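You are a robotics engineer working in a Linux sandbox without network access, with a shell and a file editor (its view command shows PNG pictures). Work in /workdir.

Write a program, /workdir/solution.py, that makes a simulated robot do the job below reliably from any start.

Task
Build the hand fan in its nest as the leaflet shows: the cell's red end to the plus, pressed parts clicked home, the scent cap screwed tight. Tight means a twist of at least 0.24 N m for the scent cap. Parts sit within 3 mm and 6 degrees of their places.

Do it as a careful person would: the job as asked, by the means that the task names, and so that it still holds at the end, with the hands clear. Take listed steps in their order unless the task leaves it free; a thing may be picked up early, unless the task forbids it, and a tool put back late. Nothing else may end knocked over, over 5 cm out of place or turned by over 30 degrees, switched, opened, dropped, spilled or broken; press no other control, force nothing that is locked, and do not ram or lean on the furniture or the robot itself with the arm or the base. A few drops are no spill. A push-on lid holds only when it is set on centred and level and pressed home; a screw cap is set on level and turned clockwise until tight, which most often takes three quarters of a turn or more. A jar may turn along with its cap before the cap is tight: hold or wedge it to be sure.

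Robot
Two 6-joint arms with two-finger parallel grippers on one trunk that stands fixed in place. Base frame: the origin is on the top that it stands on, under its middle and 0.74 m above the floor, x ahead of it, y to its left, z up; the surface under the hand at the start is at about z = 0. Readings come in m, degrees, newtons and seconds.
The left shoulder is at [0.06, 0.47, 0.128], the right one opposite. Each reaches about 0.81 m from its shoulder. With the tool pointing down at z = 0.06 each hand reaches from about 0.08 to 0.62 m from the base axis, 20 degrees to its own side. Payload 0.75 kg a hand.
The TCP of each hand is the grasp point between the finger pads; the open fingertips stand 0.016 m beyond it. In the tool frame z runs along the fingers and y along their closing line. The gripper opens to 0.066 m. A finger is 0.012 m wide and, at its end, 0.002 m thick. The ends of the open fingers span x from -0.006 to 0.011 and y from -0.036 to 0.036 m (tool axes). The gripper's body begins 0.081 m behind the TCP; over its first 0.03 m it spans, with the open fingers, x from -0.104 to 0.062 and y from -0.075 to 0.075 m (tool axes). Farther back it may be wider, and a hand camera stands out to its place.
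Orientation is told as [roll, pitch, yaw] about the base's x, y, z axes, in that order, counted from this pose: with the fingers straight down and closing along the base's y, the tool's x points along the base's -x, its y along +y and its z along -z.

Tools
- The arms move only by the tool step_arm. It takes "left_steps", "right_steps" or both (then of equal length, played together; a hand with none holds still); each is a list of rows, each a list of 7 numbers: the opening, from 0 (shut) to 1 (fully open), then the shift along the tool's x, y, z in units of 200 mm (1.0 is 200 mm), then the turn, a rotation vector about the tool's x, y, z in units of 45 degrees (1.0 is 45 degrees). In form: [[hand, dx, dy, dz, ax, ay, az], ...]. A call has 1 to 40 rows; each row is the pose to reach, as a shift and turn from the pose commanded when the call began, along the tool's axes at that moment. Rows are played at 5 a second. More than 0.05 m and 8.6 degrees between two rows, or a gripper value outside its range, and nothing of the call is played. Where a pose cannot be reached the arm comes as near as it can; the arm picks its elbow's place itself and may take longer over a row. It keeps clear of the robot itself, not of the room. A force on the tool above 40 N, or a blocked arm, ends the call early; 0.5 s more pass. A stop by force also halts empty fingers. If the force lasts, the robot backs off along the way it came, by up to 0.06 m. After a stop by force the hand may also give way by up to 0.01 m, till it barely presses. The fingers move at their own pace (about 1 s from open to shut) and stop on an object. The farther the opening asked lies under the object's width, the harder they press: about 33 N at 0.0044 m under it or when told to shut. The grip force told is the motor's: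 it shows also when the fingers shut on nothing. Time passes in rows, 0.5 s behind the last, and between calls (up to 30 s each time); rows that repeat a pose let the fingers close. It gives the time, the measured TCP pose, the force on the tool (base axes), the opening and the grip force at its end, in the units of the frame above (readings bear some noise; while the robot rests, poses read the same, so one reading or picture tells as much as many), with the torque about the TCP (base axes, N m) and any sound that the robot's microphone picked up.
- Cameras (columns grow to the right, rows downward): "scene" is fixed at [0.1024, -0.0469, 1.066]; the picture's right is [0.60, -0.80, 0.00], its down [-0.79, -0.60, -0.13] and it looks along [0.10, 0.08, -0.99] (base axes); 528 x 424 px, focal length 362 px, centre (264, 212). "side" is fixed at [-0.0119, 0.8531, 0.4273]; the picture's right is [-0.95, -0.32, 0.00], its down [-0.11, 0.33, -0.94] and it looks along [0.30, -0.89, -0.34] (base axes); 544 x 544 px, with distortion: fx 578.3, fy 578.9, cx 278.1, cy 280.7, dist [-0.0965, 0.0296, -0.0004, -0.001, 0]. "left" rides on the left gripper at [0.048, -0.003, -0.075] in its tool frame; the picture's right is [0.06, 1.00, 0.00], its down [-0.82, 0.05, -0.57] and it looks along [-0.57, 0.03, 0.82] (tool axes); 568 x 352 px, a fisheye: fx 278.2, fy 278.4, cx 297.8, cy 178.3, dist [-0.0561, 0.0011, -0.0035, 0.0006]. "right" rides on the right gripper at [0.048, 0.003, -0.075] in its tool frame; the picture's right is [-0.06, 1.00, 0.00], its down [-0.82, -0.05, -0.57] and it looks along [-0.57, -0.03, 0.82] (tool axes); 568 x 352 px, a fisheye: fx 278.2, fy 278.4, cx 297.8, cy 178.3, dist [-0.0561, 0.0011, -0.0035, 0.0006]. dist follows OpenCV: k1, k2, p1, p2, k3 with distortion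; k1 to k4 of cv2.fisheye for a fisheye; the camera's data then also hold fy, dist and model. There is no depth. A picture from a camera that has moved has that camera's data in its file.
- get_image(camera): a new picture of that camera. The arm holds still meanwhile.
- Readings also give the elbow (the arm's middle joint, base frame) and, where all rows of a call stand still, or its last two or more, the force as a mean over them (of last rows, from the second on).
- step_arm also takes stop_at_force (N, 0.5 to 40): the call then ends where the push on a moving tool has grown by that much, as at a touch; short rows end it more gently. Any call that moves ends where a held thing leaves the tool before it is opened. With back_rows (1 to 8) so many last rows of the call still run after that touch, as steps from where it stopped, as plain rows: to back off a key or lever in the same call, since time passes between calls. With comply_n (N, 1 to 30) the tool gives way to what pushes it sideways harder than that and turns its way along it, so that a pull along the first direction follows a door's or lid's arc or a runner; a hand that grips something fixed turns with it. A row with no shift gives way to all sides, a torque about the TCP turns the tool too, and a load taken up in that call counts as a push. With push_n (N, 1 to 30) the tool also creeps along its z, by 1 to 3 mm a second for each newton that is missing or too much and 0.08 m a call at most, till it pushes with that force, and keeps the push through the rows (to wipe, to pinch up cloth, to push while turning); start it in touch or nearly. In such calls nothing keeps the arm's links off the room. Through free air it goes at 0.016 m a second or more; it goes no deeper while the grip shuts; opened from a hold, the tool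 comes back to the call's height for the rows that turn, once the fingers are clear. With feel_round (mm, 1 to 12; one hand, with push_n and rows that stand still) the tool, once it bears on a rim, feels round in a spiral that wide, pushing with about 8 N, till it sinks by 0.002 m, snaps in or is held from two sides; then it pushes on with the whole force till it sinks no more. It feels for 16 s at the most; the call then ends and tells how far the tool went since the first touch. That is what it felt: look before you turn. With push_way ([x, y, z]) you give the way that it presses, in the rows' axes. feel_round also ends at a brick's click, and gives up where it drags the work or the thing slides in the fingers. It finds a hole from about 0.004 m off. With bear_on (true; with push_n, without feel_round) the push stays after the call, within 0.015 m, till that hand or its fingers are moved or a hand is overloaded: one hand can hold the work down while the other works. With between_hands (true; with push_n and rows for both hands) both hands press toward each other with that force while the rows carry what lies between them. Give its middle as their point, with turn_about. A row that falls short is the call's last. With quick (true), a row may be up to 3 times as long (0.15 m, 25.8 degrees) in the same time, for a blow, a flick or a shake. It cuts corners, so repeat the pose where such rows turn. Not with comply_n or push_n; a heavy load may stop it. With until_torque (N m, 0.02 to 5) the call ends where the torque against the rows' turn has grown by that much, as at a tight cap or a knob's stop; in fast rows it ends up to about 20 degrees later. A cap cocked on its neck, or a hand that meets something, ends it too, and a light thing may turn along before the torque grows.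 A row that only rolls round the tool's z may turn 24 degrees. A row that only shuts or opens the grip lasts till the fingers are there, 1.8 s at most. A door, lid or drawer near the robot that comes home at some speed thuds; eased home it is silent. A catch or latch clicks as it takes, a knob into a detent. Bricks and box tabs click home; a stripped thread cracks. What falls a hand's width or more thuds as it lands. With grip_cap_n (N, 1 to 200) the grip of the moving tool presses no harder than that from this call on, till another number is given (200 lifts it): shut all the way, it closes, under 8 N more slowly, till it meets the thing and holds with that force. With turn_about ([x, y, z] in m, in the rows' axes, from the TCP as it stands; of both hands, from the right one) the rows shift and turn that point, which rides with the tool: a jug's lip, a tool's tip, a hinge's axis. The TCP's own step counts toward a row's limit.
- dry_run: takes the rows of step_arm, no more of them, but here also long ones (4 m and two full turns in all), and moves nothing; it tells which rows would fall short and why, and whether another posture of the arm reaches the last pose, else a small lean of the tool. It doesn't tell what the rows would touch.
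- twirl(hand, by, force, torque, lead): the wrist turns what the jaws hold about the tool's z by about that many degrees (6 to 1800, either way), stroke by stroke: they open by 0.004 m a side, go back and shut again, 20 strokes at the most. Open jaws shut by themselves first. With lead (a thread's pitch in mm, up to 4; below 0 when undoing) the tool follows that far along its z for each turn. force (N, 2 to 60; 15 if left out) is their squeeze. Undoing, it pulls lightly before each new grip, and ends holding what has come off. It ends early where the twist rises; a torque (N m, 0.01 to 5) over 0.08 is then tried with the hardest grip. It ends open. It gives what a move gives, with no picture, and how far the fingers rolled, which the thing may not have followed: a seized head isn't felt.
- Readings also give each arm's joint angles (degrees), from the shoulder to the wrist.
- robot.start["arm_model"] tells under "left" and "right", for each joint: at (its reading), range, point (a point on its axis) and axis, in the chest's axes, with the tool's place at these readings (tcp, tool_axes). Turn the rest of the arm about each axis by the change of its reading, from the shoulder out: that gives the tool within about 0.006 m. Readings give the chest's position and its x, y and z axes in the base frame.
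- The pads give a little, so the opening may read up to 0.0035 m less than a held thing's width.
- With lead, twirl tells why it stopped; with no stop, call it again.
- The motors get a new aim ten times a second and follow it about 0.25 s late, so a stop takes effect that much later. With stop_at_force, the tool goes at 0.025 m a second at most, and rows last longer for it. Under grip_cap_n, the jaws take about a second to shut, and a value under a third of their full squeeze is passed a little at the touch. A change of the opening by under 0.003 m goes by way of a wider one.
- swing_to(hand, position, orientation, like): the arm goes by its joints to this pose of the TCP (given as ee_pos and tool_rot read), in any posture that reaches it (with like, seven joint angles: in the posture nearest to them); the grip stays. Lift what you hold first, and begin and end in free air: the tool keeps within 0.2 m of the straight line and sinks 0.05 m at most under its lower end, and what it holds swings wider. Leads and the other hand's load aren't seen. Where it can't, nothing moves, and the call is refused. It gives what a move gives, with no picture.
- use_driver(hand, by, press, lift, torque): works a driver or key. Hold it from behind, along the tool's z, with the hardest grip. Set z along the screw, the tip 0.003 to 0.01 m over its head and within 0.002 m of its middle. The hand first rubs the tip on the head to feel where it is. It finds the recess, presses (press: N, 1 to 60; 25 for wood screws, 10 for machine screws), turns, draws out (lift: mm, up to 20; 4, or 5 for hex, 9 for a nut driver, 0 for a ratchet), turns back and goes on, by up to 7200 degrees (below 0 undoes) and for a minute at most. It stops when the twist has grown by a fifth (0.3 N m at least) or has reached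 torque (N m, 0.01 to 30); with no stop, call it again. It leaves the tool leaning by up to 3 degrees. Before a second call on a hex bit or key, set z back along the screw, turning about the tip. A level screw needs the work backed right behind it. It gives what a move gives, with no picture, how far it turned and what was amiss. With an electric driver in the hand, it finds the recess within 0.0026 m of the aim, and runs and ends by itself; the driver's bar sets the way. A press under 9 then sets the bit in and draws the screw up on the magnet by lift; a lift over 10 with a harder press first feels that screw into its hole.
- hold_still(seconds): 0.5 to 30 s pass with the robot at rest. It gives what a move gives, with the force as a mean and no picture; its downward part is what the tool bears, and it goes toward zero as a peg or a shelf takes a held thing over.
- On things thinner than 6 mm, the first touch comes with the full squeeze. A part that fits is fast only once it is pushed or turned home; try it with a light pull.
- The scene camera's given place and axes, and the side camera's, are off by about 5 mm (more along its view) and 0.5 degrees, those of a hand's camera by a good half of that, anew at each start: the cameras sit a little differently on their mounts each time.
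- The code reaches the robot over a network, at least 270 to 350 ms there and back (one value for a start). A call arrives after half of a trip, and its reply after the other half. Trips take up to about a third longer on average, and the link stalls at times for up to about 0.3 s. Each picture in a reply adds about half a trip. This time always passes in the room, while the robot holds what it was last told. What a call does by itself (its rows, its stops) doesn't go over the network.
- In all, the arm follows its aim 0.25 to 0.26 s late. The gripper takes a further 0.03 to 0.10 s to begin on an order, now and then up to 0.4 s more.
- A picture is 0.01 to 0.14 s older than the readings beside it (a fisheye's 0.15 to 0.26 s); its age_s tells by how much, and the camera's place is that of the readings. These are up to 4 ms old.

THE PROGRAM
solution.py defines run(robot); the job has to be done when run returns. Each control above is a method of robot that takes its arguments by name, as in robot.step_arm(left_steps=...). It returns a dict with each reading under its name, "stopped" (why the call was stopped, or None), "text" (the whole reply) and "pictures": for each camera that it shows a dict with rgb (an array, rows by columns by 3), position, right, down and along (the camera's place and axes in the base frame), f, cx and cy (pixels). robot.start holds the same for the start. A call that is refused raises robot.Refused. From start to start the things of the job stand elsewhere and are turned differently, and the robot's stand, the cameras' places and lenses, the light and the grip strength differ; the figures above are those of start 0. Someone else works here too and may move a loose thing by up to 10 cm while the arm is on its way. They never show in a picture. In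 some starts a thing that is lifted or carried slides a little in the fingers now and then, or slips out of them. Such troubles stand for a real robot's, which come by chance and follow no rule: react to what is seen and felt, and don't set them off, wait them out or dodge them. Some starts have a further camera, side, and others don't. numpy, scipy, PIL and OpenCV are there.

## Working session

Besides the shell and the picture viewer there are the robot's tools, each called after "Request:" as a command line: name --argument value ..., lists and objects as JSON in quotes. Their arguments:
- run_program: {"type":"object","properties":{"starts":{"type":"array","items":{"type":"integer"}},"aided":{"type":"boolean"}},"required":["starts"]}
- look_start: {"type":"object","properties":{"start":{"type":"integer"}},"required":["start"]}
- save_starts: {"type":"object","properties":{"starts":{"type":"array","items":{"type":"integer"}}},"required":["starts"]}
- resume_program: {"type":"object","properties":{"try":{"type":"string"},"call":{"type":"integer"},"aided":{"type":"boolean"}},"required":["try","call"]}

Start 0 reads:
time: 0.0
left_ee_pos: [0.3228, 0.1432, 0.2188]
left_tool_rot: [0.9, 0.8, -0.4]
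left_force: [0.5, -0.3, 0.3]
left_torque: [0.0, -0.02, -0.02]
left_width: 0.0663
left_grasp_force: 0.1
left_joint angles: [51.2, 12.7, 0.0, 75.3, 0.1, 93.3, 50.8]
left_elbow: [0.1363, 0.3743, 0.4078]
right_ee_pos: [0.3202, -0.1458, 0.2186]
right_tool_rot: [-0.9, 0.8, 0.4]
right_force: [0.3, 0.1, -0.3]
right_torque: [-0.03, 0.0, 0.0]
right_width: 0.0661
right_grasp_force: 0.0
right_joint angles: [51.2, 11.9, 0.0, 76.3, 0.1, 93.0, 50.7]
right_elbow: [0.1334, -0.3738, 0.4061]
chest position: [-0.0001, 0.0, 0.128]
chest axes: [[1.0, 0.0, 0.0], [0.0, 1.0, 0.0], [0.0, 0.0, 1.0]]
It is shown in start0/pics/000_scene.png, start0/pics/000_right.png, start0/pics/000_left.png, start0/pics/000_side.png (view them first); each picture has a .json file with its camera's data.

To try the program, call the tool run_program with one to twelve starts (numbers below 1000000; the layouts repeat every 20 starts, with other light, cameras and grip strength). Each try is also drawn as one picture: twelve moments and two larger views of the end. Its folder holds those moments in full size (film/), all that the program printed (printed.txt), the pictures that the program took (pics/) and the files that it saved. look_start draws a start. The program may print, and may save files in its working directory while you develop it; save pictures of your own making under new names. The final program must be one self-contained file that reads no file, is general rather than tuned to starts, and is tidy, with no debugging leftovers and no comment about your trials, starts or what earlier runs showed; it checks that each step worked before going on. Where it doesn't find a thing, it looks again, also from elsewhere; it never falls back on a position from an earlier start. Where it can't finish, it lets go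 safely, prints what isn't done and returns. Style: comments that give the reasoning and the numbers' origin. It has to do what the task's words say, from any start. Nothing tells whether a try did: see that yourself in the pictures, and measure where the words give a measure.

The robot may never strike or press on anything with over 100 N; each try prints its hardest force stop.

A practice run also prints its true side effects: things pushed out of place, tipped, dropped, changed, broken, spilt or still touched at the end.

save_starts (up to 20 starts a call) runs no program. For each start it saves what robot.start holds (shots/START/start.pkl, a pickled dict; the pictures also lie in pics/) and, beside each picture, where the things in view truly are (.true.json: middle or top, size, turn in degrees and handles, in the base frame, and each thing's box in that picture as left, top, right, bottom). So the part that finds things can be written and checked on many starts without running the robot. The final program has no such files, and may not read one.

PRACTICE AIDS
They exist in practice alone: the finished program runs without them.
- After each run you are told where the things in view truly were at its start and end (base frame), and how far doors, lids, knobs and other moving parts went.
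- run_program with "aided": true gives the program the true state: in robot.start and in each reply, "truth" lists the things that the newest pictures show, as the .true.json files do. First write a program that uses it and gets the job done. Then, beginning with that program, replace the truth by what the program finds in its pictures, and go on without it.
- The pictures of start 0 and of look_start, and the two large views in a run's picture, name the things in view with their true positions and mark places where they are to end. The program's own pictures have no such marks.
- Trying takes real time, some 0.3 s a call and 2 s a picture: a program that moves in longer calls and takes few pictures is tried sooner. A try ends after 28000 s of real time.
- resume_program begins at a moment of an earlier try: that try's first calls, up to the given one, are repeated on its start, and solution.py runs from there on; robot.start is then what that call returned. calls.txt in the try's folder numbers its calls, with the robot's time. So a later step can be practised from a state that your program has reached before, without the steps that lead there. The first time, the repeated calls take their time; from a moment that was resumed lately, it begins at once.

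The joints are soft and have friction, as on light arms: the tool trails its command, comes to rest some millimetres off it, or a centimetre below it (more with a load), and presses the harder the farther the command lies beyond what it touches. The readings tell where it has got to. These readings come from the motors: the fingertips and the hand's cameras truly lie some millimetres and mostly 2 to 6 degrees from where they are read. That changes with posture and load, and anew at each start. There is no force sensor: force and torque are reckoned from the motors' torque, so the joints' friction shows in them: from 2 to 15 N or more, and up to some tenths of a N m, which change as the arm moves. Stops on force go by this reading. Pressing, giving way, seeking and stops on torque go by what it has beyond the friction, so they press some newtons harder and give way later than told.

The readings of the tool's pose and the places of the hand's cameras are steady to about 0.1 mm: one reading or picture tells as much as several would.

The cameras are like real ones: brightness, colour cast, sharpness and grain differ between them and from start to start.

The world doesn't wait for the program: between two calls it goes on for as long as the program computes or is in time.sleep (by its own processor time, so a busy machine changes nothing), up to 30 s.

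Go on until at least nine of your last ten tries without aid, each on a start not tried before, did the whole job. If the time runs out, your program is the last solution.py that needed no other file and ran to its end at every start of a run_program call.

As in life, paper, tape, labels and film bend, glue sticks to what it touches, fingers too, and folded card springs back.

```bash
cd /workdir; ls -laR . | head -50; cat start0/pics/*.json
```

```text
.:
total 16
drwxr-xr-x  4 agent agent 4096 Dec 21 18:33 .
drwxr-xr-x 22 root  root  4096 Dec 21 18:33 ..
drwxr-xr-x  2 agent agent 4096 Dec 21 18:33 pics
drwxr-xr-x  3 agent agent 4096 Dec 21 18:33 start0

./pics:
total 8
drwxr-xr-x 2 agent agent 4096 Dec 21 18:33 .
drwxr-xr-x 4 agent agent 4096 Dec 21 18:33 ..

./start0:
total 12
drwxr-xr-x 3 agent agent 4096 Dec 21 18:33 .
drwxr-xr-x 4 agent agent 4096 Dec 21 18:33 ..
drwxr-xr-x 2 agent agent 4096 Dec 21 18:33 pics

./start0/pics:
total 1300
drwxr-xr-x 2 agent agent   4096 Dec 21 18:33 .
drwxr-xr-x 3 agent agent   4096 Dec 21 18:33 ..
-rw-r--r-- 1 agent agent    274 Jan  1  1970 000_left.json
-rw-r--r-- 1 agent agent 265711 Jan  1  1970 000_left.png
-rw-r--r-- 1 agent agent    277 Jan  1  1970 000_right.json
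-rw-r--r-- 1 agent agent 280161 Jan  1  1970 000_right.png
-rw-r--r-- 1 agent agent    196 Jan  1  1970 000_scene.json
-rw-r--r-- 1 agent agent 352386 Jan  1  1970 000_scene.png
-rw-r--r-- 1 agent agent    278 Jan  1  1970 000_side.json
-rw-r--r-- 1 agent agent 397857 Jan  1  1970 000_side.png
{"position": [0.2771, 0.1394, 0.2954], "right": [-0.0527, 0.9984, 0.0179], "down": [0.8244, 0.0334, 0.565], "along": [0.5636, 0.0445, -0.8249], "f": 278.2, "cx": 297.8, "cy": 178.3, "fy": 278.4, "dist": [-0.0561, 0.0011, -0.0035, 0.0006], "model": "fisheye", "age_s": 0.237}{"position": [0.2739, -0.1417, 0.2944], "right": [0.053, 0.9985, -0.0153], "down": [0.8245, -0.0351, 0.5648], "along": [0.5633, -0.0426, -0.8251], "f": 278.2, "cx": 297.8, "cy": 178.3, "fy": 278.4, "dist": [-0.0561, 0.0011, -0.0035, 0.0006], "model": "fisheye", "age_s": 0.221}{"position": [0.1024, -0.0469, 1.066], "right": [0.6015, -0.7989, 0.0], "down": [-0.792, -0.5962, -0.1315], "along": [0.105, 0.0791, -0.9913], "f": 361.6, "cx": 264.0, "cy": 212.0, "age_s": 0.029}{"position": [-0.0119, 0.8531, 0.4273], "right": [-0.949, -0.3152, 0.0], "down": [-0.1087, 0.3271, -0.9387], "along": [0.2959, -0.8909, -0.3447], "f": 578.3, "cx": 278.1, "cy": 280.7, "fy": 578.9, "dist": [-0.0965, 0.0296, -0.0004, -0.001, 0], "model": "radial", "age_s": 0.039}
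```

View /workdir/start0/pics/000_scene.png

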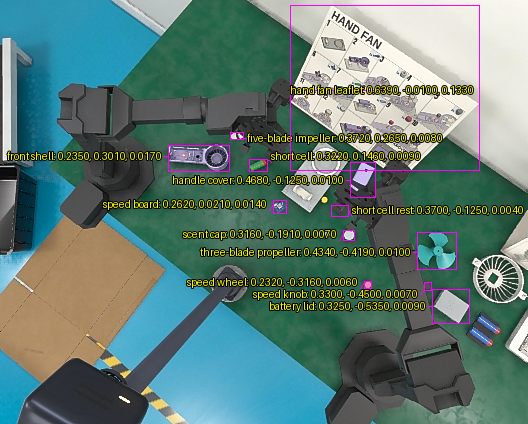

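View /workdir/start0/pics/000_right.png

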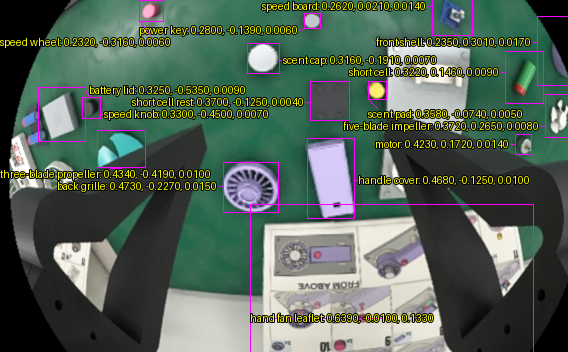

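View /workdir/start0/pics/000_left.png

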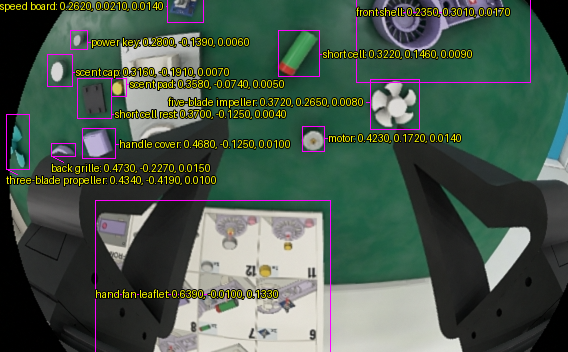

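View /workdir/start0/pics/000_side.png

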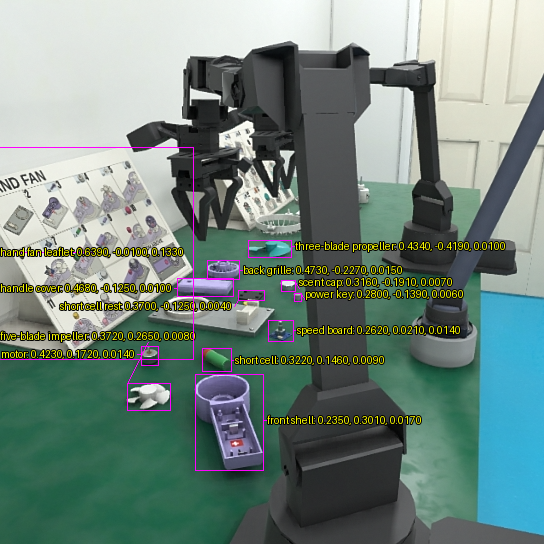

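Request:
save_starts --starts '[0,1,2,3,4,5,6,7,8,9,10,11,12,13,14,15,16,17,18,19]'

```text
shots/0: start.pkl, pics/000_scene.true.json, pics/000_right.true.json, pics/000_left.true.json, pics/000_side.true.json
shots/1: start.pkl, pics/000_scene.true.json, pics/000_right.true.json, pics/000_left.true.json, pics/000_side.true.json
shots/2: start.pkl, pics/000_scene.true.json, pics/000_right.true.json, pics/000_left.true.json, pics/000_side.true.json
shots/3: start.pkl, pics/000_scene.true.json, pics/000_right.true.json, pics/000_left.true.json, pics/000_side.true.json
shots/4: start.pkl, pics/000_scene.true.json, pics/000_right.true.json, pics/000_left.true.json, pics/000_side.true.json
shots/5: start.pkl, pics/000_scene.true.json, pics/000_right.true.json, pics/000_left.true.json, pics/000_side.true.json
shots/6: start.pkl, pics/000_scene.true.json, pics/000_right.true.json, pics/000_left.true.json, pics/000_side.true.json
shots/7: start.pkl, pics/000_scene.true.json, pics/000_right.true.json, pics/000_left.true.json, pics/000_side.true.json
shots/8: start.pkl, pics/000_scene.true.json, pics/000_right.true.json, pics/000_left.true.json, pics/000_side.true.json
shots/9: start.pkl, pics/000_scene.true.json, pics/000_right.true.json, pics/000_left.true.json, pics/000_side.true.json
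shots/10: start.pkl, pics/000_scene.true.json, pics/000_right.true.json, pics/000_left.true.json, pics/000_side.true.json
shots/11: start.pkl, pics/000_scene.true.json, pics/000_right.true.json, pics/000_left.true.json, pics/000_side.true.json
shots/12: start.pkl, pics/000_scene.true.json, pics/000_right.true.json, pics/000_left.true.json, pics/000_side.true.json
shots/13: start.pkl, pics/000_scene.true.json, pics/000_right.true.json, pics/000_left.true.json, pics/000_side.true.json
shots/14: start.pkl, pics/000_scene.true.json, pics/000_right.true.json, pics/000_left.true.json, pics/000_side.true.json
shots/15: start.pkl, pics/000_scene.true.json, pics/000_right.true.json, pics/000_left.true.json, pics/000_side.true.json
shots/16: start.pkl, pics/000_scene.true.json, pics/000_right.true.json, pics/000_left.true.json, pics/000_side.true.json
shots/17: start.pkl, pics/000_scene.true.json, pics/000_right.true.json, pics/000_left.true.json, pics/000_side.true.json
shots/18: start.pkl, pics/000_scene.true.json, pics/000_right.true.json, pics/000_left.true.json, pics/000_side.true.json
shots/19: start.pkl, pics/000_scene.true.json, pics/000_right.true.json, pics/000_left.true.json, pics/000_side.true.json
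```

```bash
cd /workdir; ls -R shots | head -40; nproc; free -g; python3 -c "import cv2,scipy,numpy,PIL,sys;print(cv2.__version__,scipy.__version__,numpy.__version__,PIL.__version__,sys.version)"; pip list 2>/dev/null
```

```text
shots:
0
1
10
11
12
13
14
15
16
17
18
19
2
3
4
5
6
7
8
9

shots/0:
pics
start.pkl

shots/0/pics:
000_left.json
000_left.png
000_left.true.json
000_right.json
000_right.png
000_right.true.json
000_scene.json
000_scene.png
000_scene.true.json
000_side.json
000_side.png
000_side.true.json

2
               total        used        free      shared  buff/cache   available
Mem:               3           0           3           0           0           3
Swap:              0           0           0
4.12.0 1.16.1 2.3.5 12.3.0 3.13.15 (main, Aug  5 2026, 12:25:43) [GCC 15.3.0]
```

```bash
cd /workdir; for c in scene right left side; do echo == $c; python3 -c "
import json
d=json.load(open('shots/0/pics/000_$c.true.json'))
print(type(d))
for t in (d if isinstance(d,list) else d.items()): print(t)
"; done; python3 -c "
import pickle
s=pickle.load(open('shots/0/start.pkl','rb'))
for k,v in s.items():
    if k=='pictures':
        for c,p in v.items(): print(c,{a:(b if a!='rgb' else b.shape) for a,b in p.items()})
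    else: print(k,v)
"
```

```text
== scene
<class 'dict'>
('time_s', 0.0)
('things', [{'name': 'front shell', 'centre': [0.235, 0.301, 0.017], 'size': [0.07, 0.175, 0.034], 'yaw': -147.0, 'tilt': 0, 'foot_top_z': [0.0, 0.034], 'box': [168, 145, 229, 171]}, {'name': 'power key', 'centre': [0.28, -0.139, 0.006], 'size': [0.015, 0.015, 0.013], 'yaw': 158.0, 'tilt': 0, 'foot_top_z': [0.0, 0.013]}, {'name': 'speed board', 'centre': [0.262, 0.021, 0.014], 'size': [0.03, 0.028, 0.027], 'yaw': 163.0, 'tilt': 0, 'foot_top_z': [0.0, 0.027], 'box': [273, 200, 286, 213]}, {'name': 'scent pad', 'centre': [0.358, -0.074, 0.005], 'size': [0.017, 0.017, 0.01], 'yaw': -142.0, 'tilt': 0, 'foot_top_z': [0.0, 0.01]}, {'name': 'motor', 'centre': [0.423, 0.172, 0.014], 'size': [0.024, 0.024, 0.027], 'yaw': -49.0, 'tilt': 0, 'foot_top_z': [0.0, 0.027]}, {'name': 'five-blade impeller', 'centre': [0.372, 0.265, 0.008], 'size': [0.057, 0.057, 0.016], 'yaw': 64.0, 'tilt': 0, 'foot_top_z': [0.0, 0.016], 'box': [230, 132, 243, 139]}, {'name': 'short cell', 'centre': [0.322, 0.146, 0.009], 'size': [0.018, 0.05, 0.018], 'yaw': -118.0, 'tilt': 0, 'foot_top_z': [0.0, 0.018], 'box': [249, 159, 267, 171]}, {'name': 'handle cover', 'centre': [0.468, -0.125, 0.01], 'size': [0.042, 0.102, 0.019], 'yaw': -81.0, 'tilt': 0, 'foot_top_z': [0.0, 0.019], 'box': [350, 162, 375, 197]}, {'name': 'speed wheel', 'centre': [0.232, -0.316, 0.006], 'size': [0.018, 0.018, 0.011], 'yaw': -128.0, 'tilt': 0, 'foot_top_z': [0.0, 0.011], 'box': [364, 281, 371, 288]}, {'name': 'back grille', 'centre': [0.473, -0.227, 0.015], 'size': [0.07, 0.07, 0.029], 'yaw': -76.0, 'tilt': 0, 'foot_top_z': [0.0, 0.029]}, {'name': 'scent cap', 'centre': [0.316, -0.191, 0.007], 'size': [0.03, 0.03, 0.013], 'yaw': 106.0, 'tilt': 0, 'foot_top_z':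 [0.0, 0.013], 'box': [343, 230, 354, 240]}, {'name': 'short cell rest', 'centre': [0.37, -0.125, 0.004], 'size': [0.042, 0.04, 0.008], 'yaw': 0.0, 'tilt': 0, 'foot_top_z': [0.0, 0.008], 'box': [331, 205, 348, 216]}, {'name': 'three-blade propeller', 'centre': [0.434, -0.419, 0.01], 'size': [0.109, 0.104, 0.02], 'yaw': -70.0, 'tilt': 0, 'foot_top_z': [0.0, 0.02], 'box': [417, 232, 456, 269]}, {'name': 'hand fan leaflet', 'centre': [0.639, -0.01, 0.133], 'size': [0.42, 0.193, 0.265], 'yaw': -90.0, 'tilt': 0, 'foot_top_z': [0.0, 0.265], 'box': [290, 5, 479, 170]}, {'name': 'speed knob', 'centre': [0.33, -0.45, 0.007], 'size': [0.022, 0.022, 0.014], 'yaw': -90.0, 'tilt': 0, 'foot_top_z': [0.0, 0.014], 'box': [424, 282, 431, 290]}, {'name': 'battery lid', 'centre': [0.325, -0.535, 0.009], 'size': [0.08, 0.059, 0.019], 'yaw': -88.0, 'tilt': 0, 'foot_top_z': [0.0, 0.019], 'box': [432, 289, 469, 323]}])
== right
<class 'dict'>
('time_s', 0.0)
('things', [{'name': 'front shell', 'centre': [0.235, 0.301, 0.017], 'size': [0.07, 0.175, 0.034], 'yaw': -147.0, 'tilt': 0, 'foot_top_z': [0.0, 0.034], 'box': [537, 16, 578, 85]}, {'name': 'power key', 'centre': [0.28, -0.139, 0.006], 'size': [0.015, 0.015, 0.013], 'yaw': 158.0, 'tilt': 0, 'foot_top_z': [0.0, 0.013], 'box': [304, 13, 320, 28]}, {'name': 'speed board', 'centre': [0.262, 0.021, 0.014], 'size': [0.03, 0.028, 0.027], 'yaw': 163.0, 'tilt': 0, 'foot_top_z': [0.0, 0.027], 'box': [432, -5, 472, 35]}, {'name': 'scent pad', 'centre': [0.358, -0.074, 0.005], 'size': [0.017, 0.017, 0.01], 'yaw': -142.0, 'tilt': 0, 'foot_top_z': [0.0, 0.01], 'box': [368, 81, 386, 99]}, {'name': 'motor', 'centre': [0.423, 0.172, 0.014], 'size': [0.024, 0.024, 0.027], 'yaw': -49.0, 'tilt': 0, 'foot_top_z': [0.0, 0.027], 'box': [515, 134, 531, 154]}, {'name':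 'five-blade impeller', 'centre': [0.372, 0.265, 0.008], 'size': [0.057, 0.057, 0.016], 'yaw': 64.0, 'tilt': 0, 'foot_top_z': [0.0, 0.016], 'box': [545, 94, 571, 137]}, {'name': 'short cell', 'centre': [0.322, 0.146, 0.009], 'size': [0.018, 0.05, 0.018], 'yaw': -118.0, 'tilt': 0, 'foot_top_z': [0.0, 0.018], 'box': [505, 51, 543, 103]}, {'name': 'handle cover', 'centre': [0.468, -0.125, 0.01], 'size': [0.042, 0.102, 0.019], 'yaw': -81.0, 'tilt': 0, 'foot_top_z': [0.0, 0.019], 'box': [307, 138, 354, 218]}, {'name': 'speed wheel', 'centre': [0.232, -0.316, 0.006], 'size': [0.018, 0.018, 0.011], 'yaw': -128.0, 'tilt': 0, 'foot_top_z': [0.0, 0.011], 'box': [139, 0, 163, 21]}, {'name': 'back grille', 'centre': [0.473, -0.227, 0.015], 'size': [0.07, 0.07, 0.029], 'yaw': -76.0, 'tilt': 0, 'foot_top_z': [0.0, 0.029], 'box': [223, 162, 278, 212]}, {'name': 'scent cap', 'centre': [0.316, -0.191, 0.007], 'size': [0.03, 0.03, 0.013], 'yaw': 106.0, 'tilt': 0, 'foot_top_z': [0.0, 0.013], 'box': [247, 43, 279, 73]}, {'name': 'short cell rest', 'centre': [0.37, -0.125, 0.004], 'size': [0.042, 0.04, 0.008], 'yaw': 0.0, 'tilt': 0, 'foot_top_z': [0.0, 0.008], 'box': [310, 81, 349, 120]}, {'name': 'three-blade propeller', 'centre': [0.434, -0.419, 0.01], 'size': [0.109, 0.104, 0.02], 'yaw': -70.0, 'tilt': 0, 'foot_top_z': [0.0, 0.02], 'box': [97, 130, 145, 167]}, {'name': 'hand fan leaflet', 'centre': [0.639, -0.01, 0.133], 'size': [0.42, 0.193, 0.265], 'yaw': -90.0, 'tilt': 0, 'foot_top_z': [0.0, 0.265], 'box': [250, 204, 533, 427]}, {'name': 'speed knob', 'centre': [0.33, -0.45, 0.007], 'size': [0.022, 0.022, 0.014], 'yaw': -90.0, 'tilt': 0, 'foot_top_z': [0.0, 0.014], 'box': [82, 97, 100, 118]}, {'name': 'battery lid', 'centre': [0.325, -0.535, 0.009], 'size': [0.08, 0.059, 0.019], 'yaw':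 -88.0, 'tilt': 0, 'foot_top_z': [0.0, 0.019], 'box': [38, 87, 85, 141]}])
== left
<class 'dict'>
('time_s', 0.0)
('things', [{'name': 'front shell', 'centre': [0.235, 0.301, 0.017], 'size': [0.07, 0.175, 0.034], 'yaw': -147.0, 'tilt': 0, 'foot_top_z': [0.0, 0.034], 'box': [356, -62, 530, 82]}, {'name': 'power key', 'centre': [0.28, -0.139, 0.006], 'size': [0.015, 0.015, 0.013], 'yaw': 158.0, 'tilt': 0, 'foot_top_z': [0.0, 0.013], 'box': [70, 30, 87, 49]}, {'name': 'speed board', 'centre': [0.262, 0.021, 0.014], 'size': [0.03, 0.028, 0.027], 'yaw': 163.0, 'tilt': 0, 'foot_top_z': [0.0, 0.027], 'box': [167, -17, 203, 22]}, {'name': 'scent pad', 'centre': [0.358, -0.074, 0.005], 'size': [0.017, 0.017, 0.01], 'yaw': -142.0, 'tilt': 0, 'foot_top_z': [0.0, 0.01], 'box': [111, 78, 126, 96]}, {'name': 'motor', 'centre': [0.423, 0.172, 0.014], 'size': [0.024, 0.024, 0.027], 'yaw': -49.0, 'tilt': 0, 'foot_top_z': [0.0, 0.027], 'box': [302, 126, 324, 151]}, {'name': 'five-blade impeller', 'centre': [0.372, 0.265, 0.008], 'size': [0.057, 0.057, 0.016], 'yaw': 64.0, 'tilt': 0, 'foot_top_z': [0.0, 0.016], 'box': [370, 79, 419, 129]}, {'name': 'short cell', 'centre': [0.322, 0.146, 0.009], 'size': [0.018, 0.05, 0.018], 'yaw': -118.0, 'tilt': 0, 'foot_top_z': [0.0, 0.018], 'box': [278, 30, 319, 76]}, {'name': 'handle cover', 'centre': [0.468, -0.125, 0.01], 'size': [0.042, 0.102, 0.019], 'yaw': -81.0, 'tilt': 0, 'foot_top_z': [0.0, 0.019], 'box': [82, 128, 115, 158]}, {'name': 'speed wheel', 'centre': [0.232, -0.316, 0.006], 'size': [0.018, 0.018, 0.011], 'yaw': -128.0, 'tilt': 0, 'foot_top_z': [0.0, 0.011]}, {'name': 'back grille', 'centre': [0.473, -0.227, 0.015], 'size': [0.07, 0.07, 0.029], 'yaw': -76.0, 'tilt': 0, 'foot_top_z': [0.0, 0.029], 'box': [51, 143, 75, 156]}, {'name': 'scent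 cap', 'centre': [0.316, -0.191, 0.007], 'size': [0.03, 0.03, 0.013], 'yaw': 106.0, 'tilt': 0, 'foot_top_z': [0.0, 0.013], 'box': [47, 54, 72, 86]}, {'name': 'short cell rest', 'centre': [0.37, -0.125, 0.004], 'size': [0.042, 0.04, 0.008], 'yaw': 0.0, 'tilt': 0, 'foot_top_z': [0.0, 0.008], 'box': [77, 78, 111, 118]}, {'name': 'three-blade propeller', 'centre': [0.434, -0.419, 0.01], 'size': [0.109, 0.104, 0.02], 'yaw': -70.0, 'tilt': 0, 'foot_top_z': [0.0, 0.02], 'box': [6, 114, 29, 169]}, {'name': 'hand fan leaflet', 'centre': [0.639, -0.01, 0.133], 'size': [0.42, 0.193, 0.265], 'yaw': -90.0, 'tilt': 0, 'foot_top_z': [0.0, 0.265], 'box': [95, 200, 330, 384]}, {'name': 'speed knob', 'centre': [0.33, -0.45, 0.007], 'size': [0.022, 0.022, 0.014], 'yaw': -90.0, 'tilt': 0, 'foot_top_z': [0.0, 0.014]}, {'name': 'battery lid', 'centre': [0.325, -0.535, 0.009], 'size': [0.08, 0.059, 0.019], 'yaw': -88.0, 'tilt': 0, 'foot_top_z': [0.0, 0.019]}])
== side
<class 'dict'>
('time_s', 0.0)
('things', [{'name': 'front shell', 'centre': [0.235, 0.301, 0.017], 'size': [0.07, 0.175, 0.034], 'yaw': -147.0, 'tilt': 0, 'foot_top_z': [0.0, 0.034], 'box': [195, 374, 263, 470]}, {'name': 'power key', 'centre': [0.28, -0.139, 0.006], 'size': [0.015, 0.015, 0.013], 'yaw': 158.0, 'tilt': 0, 'foot_top_z': [0.0, 0.013], 'box': [294, 293, 301, 301]}, {'name': 'speed board', 'centre': [0.262, 0.021, 0.014], 'size': [0.03, 0.028, 0.027], 'yaw': 163.0, 'tilt': 0, 'foot_top_z': [0.0, 0.027], 'box': [268, 320, 293, 341]}, {'name': 'scent pad', 'centre': [0.358, -0.074, 0.005], 'size': [0.017, 0.017, 0.01], 'yaw': -142.0, 'tilt': 0, 'foot_top_z': [0.0, 0.01]}, {'name': 'motor', 'centre': [0.423, 0.172, 0.014], 'size': [0.024, 0.024, 0.027], 'yaw': -49.0, 'tilt': 0, 'foot_top_z': [0.0, 0.027], 'box': [141,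 346, 158, 365]}, {'name': 'five-blade impeller', 'centre': [0.372, 0.265, 0.008], 'size': [0.057, 0.057, 0.016], 'yaw': 64.0, 'tilt': 0, 'foot_top_z': [0.0, 0.016], 'box': [127, 383, 170, 410]}, {'name': 'short cell', 'centre': [0.322, 0.146, 0.009], 'size': [0.018, 0.05, 0.018], 'yaw': -118.0, 'tilt': 0, 'foot_top_z': [0.0, 0.018], 'box': [202, 348, 231, 371]}, {'name': 'handle cover', 'centre': [0.468, -0.125, 0.01], 'size': [0.042, 0.102, 0.019], 'yaw': -81.0, 'tilt': 0, 'foot_top_z': [0.0, 0.019], 'box': [177, 278, 233, 296]}, {'name': 'speed wheel', 'centre': [0.232, -0.316, 0.006], 'size': [0.018, 0.018, 0.011], 'yaw': -128.0, 'tilt': 0, 'foot_top_z': [0.0, 0.011]}, {'name': 'back grille', 'centre': [0.473, -0.227, 0.015], 'size': [0.07, 0.07, 0.029], 'yaw': -76.0, 'tilt': 0, 'foot_top_z': [0.0, 0.029], 'box': [207, 260, 239, 279]}, {'name': 'scent cap', 'centre': [0.316, -0.191, 0.007], 'size': [0.03, 0.03, 0.013], 'yaw': 106.0, 'tilt': 0, 'foot_top_z': [0.0, 0.013], 'box': [281, 280, 295, 291]}, {'name': 'short cell rest', 'centre': [0.37, -0.125, 0.004], 'size': [0.042, 0.04, 0.008], 'yaw': 0.0, 'tilt': 0, 'foot_top_z': [0.0, 0.008], 'box': [238, 290, 264, 300]}, {'name': 'three-blade propeller', 'centre': [0.434, -0.419, 0.01], 'size': [0.109, 0.104, 0.02], 'yaw': -70.0, 'tilt': 0, 'foot_top_z': [0.0, 0.02], 'box': [248, 240, 291, 257]}, {'name': 'hand fan leaflet', 'centre': [0.639, -0.01, 0.133], 'size': [0.42, 0.193, 0.265], 'yaw': -90.0, 'tilt': 0, 'foot_top_z': [0.0, 0.265], 'box': [-7, 147, 193, 359]}, {'name': 'speed knob', 'centre': [0.33, -0.45, 0.007], 'size': [0.022, 0.022, 0.014], 'yaw': -90.0, 'tilt': 0, 'foot_top_z': [0.0, 0.014]}, {'name': 'battery lid', 'centre': [0.325, -0.535, 0.009], 'size': [0.08, 0.059, 0.019], 'yaw': -88.0, 'tilt': 0, 'foot_top_z':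 [0.0, 0.019]}])
stopped None
text time: 0.0
left_ee_pos: [0.3228, 0.1432, 0.2188]
left_tool_rot: [0.9, 0.8, -0.4]
left_force: [0.5, -0.3, 0.3]
left_torque: [0.0, -0.02, -0.02]
left_width: 0.0663
left_grasp_force: 0.1
left_joint angles: [51.2, 12.7, 0.0, 75.3, 0.1, 93.3, 50.8]
left_elbow: [0.1363, 0.3743, 0.4078]
right_ee_pos: [0.3202, -0.1458, 0.2186]
right_tool_rot: [-0.9, 0.8, 0.4]
right_force: [0.3, 0.1, -0.3]
right_torque: [-0.03, 0.0, 0.0]
right_width: 0.0661
right_grasp_force: 0.0
right_joint angles: [51.2, 11.9, 0.0, 76.3, 0.1, 93.0, 50.7]
right_elbow: [0.1334, -0.3738, 0.4061]
chest position: [-0.0001, 0.0, 0.128]
chest axes: [[1.0, 0.0, 0.0], [0.0, 1.0, 0.0], [0.0, 0.0, 1.0]]
time 0.0
left_ee_pos [0.3228, 0.1432, 0.2188]
left_tool_rot [0.9, 0.8, -0.4]
left_force [0.5, -0.3, 0.3]
left_torque [0.0, -0.02, -0.02]
left_width 0.0663
left_grasp_force 0.1
left_joint angles [51.2, 12.7, 0.0, 75.3, 0.1, 93.3, 50.8]
left_elbow [0.1363, 0.3743, 0.4078]
right_ee_pos [0.3202, -0.1458, 0.2186]
right_tool_rot [-0.9, 0.8, 0.4]
right_force [0.3, 0.1, -0.3]
right_torque [-0.03, 0.0, 0.0]
right_width 0.0661
right_grasp_force 0.0
right_joint angles [51.2, 11.9, 0.0, 76.3, 0.1, 93.0, 50.7]
right_elbow [0.1334, -0.3738, 0.4061]
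chest position [-0.0001, 0.0, 0.128]
chest axes [[1.0, 0.0, 0.0], [0.0, 1.0, 0.0], [0.0, 0.0, 1.0]]
scene {'position': array([ 0.1024, -0.0469,  1.066 ]), 'right': array([ 0.6015, -0.7989,  0.    ]), 'down': array([-0.792 , -0.5962, -0.1315]), 'along': array([ 0.105 ,  0.0791, -0.9913]), 'f': 361.6, 'cx': 264.0, 'cy': 212.0, 'age_s': 0.029, 'rgb': (424, 528, 3)}
right {'position': array([ 0.2739, -0.1417,  0.2944]), 'right': array([ 0.053 ,  0.9985, -0.0153]), 'down': array([ 0.8245, -0.0351,  0.5648]), 'along': array([ 0.5633, -0.0426, -0.8251]), 'f': 278.2, 'cx': 297.8, 'cy': 178.3, 'fy': 278.4, 'dist': array([-0.0561,  0.0011, -0.0035,  0.0006]), 'model': 'fisheye', 'age_s': 0.221, 'rgb': (352, 568, 3)}
left {'position': array([0.2771, 0.1394, 0.2954]), 'right': array([-0.0527,  0.9984,  0.0179]), 'down': array([0.8244, 0.0334, 0.565 ]), 'along': array([ 0.5636,  0.0445, -0.8249]), 'f': 278.2, 'cx': 297.8, 'cy': 178.3, 'fy': 278.4, 'dist': array([-0.0561,  0.0011, -0.0035,  0.0006]), 'model': 'fisheye', 'age_s': 0.237, 'rgb': (352, 568, 3)}
side {'position': array([-0.0119,  0.8531,  0.4273]), 'right': array([-0.949 , -0.3152,  0.    ]), 'down': array([-0.1087,  0.3271, -0.9387]), 'along': array([ 0.2959, -0.8909, -0.3447]), 'f': 578.3, 'cx': 278.1, 'cy': 280.7, 'fy': 578.9, 'dist': array([-0.0965,  0.0296, -0.0004, -0.001 ,  0.    ]), 'model': 'radial', 'age_s': 0.039, 'rgb': (544, 544, 3)}
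arm_model {'left': {'at': [51.16, 12.65, 0.0, 75.29, 0.11, 93.29, 50.75], 'range': [[-175.0, 175.0], [-104.0, 70.0], [0.0, 0.0], [2.0, 178.0], [-175.0, 175.0], [-105.0, 126.0], [-175.0, 175.0]], 'point': [[0.06, 0.47, -0.048], [0.06, 0.47, 0.0], [0.06, 0.47, 0.0], [0.1377, 0.3736, 0.2797], [0.263, 0.2179, 0.2869], [0.3257, 0.14, 0.2905], [0.3241, 0.1417, 0.1858]], 'axis': [[0.0, 0.0, -1.0], [0.7789, 0.6272, 0.0], [0.0, 0.0, 0.0], [0.7789, 0.6272, 0.0], [-0.6268, 0.7784, -0.0359], [0.7789, 0.6271, -0.002], [0.0151, -0.0156, 0.9998]], 'slides': [False, False, False, False, False, False, False], 'tcp': [0.3228, 0.1432, 0.0908], 'tool_axes': [[-0.9999, 0.0062, 0.0144], [0.0065, 0.9999, 0.0155], [-0.0143, 0.0155, -0.9998]]}, 'right': {'at': [51.21, 11.93, 0.0, 76.32, 0.09, 93.03, 50.74], 'range': [[-175.0, 175.0], [-104.0, 70.0], [0.0, 0.0], [2.0, 178.0], [-175.0, 175.0], [-105.0, 126.0], [-175.0, 175.0]], 'point': [[0.06, -0.47, -0.048], [0.06, -0.47, 0.0], [0.06, -0.47, 0.0], [0.1354, -0.3762, 0.2812], [0.2606, -0.2204, 0.2873], [0.3232, -0.1425, 0.2904], [0.3216, -0.1443, 0.1857]], 'axis': [[0.0, 0.0, 1.0], [-0.7794, 0.6265, 0.0], [0.0, 0.0, 0.0], [-0.7794, 0.6265, 0.0], [0.6262, 0.7791, 0.0304], [-0.7795, 0.6265, 0.0016], [-0.0154, -0.0165, -0.9997]], 'slides': [False, False, False, False, False, False, False], 'tcp': [0.3202, -0.1458, 0.0907], 'tool_axes': [[-0.9999, -0.0073, 0.0147], [-0.0075, 0.9998, -0.0164], [-0.0146, -0.0165, -0.9998]]}}
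```

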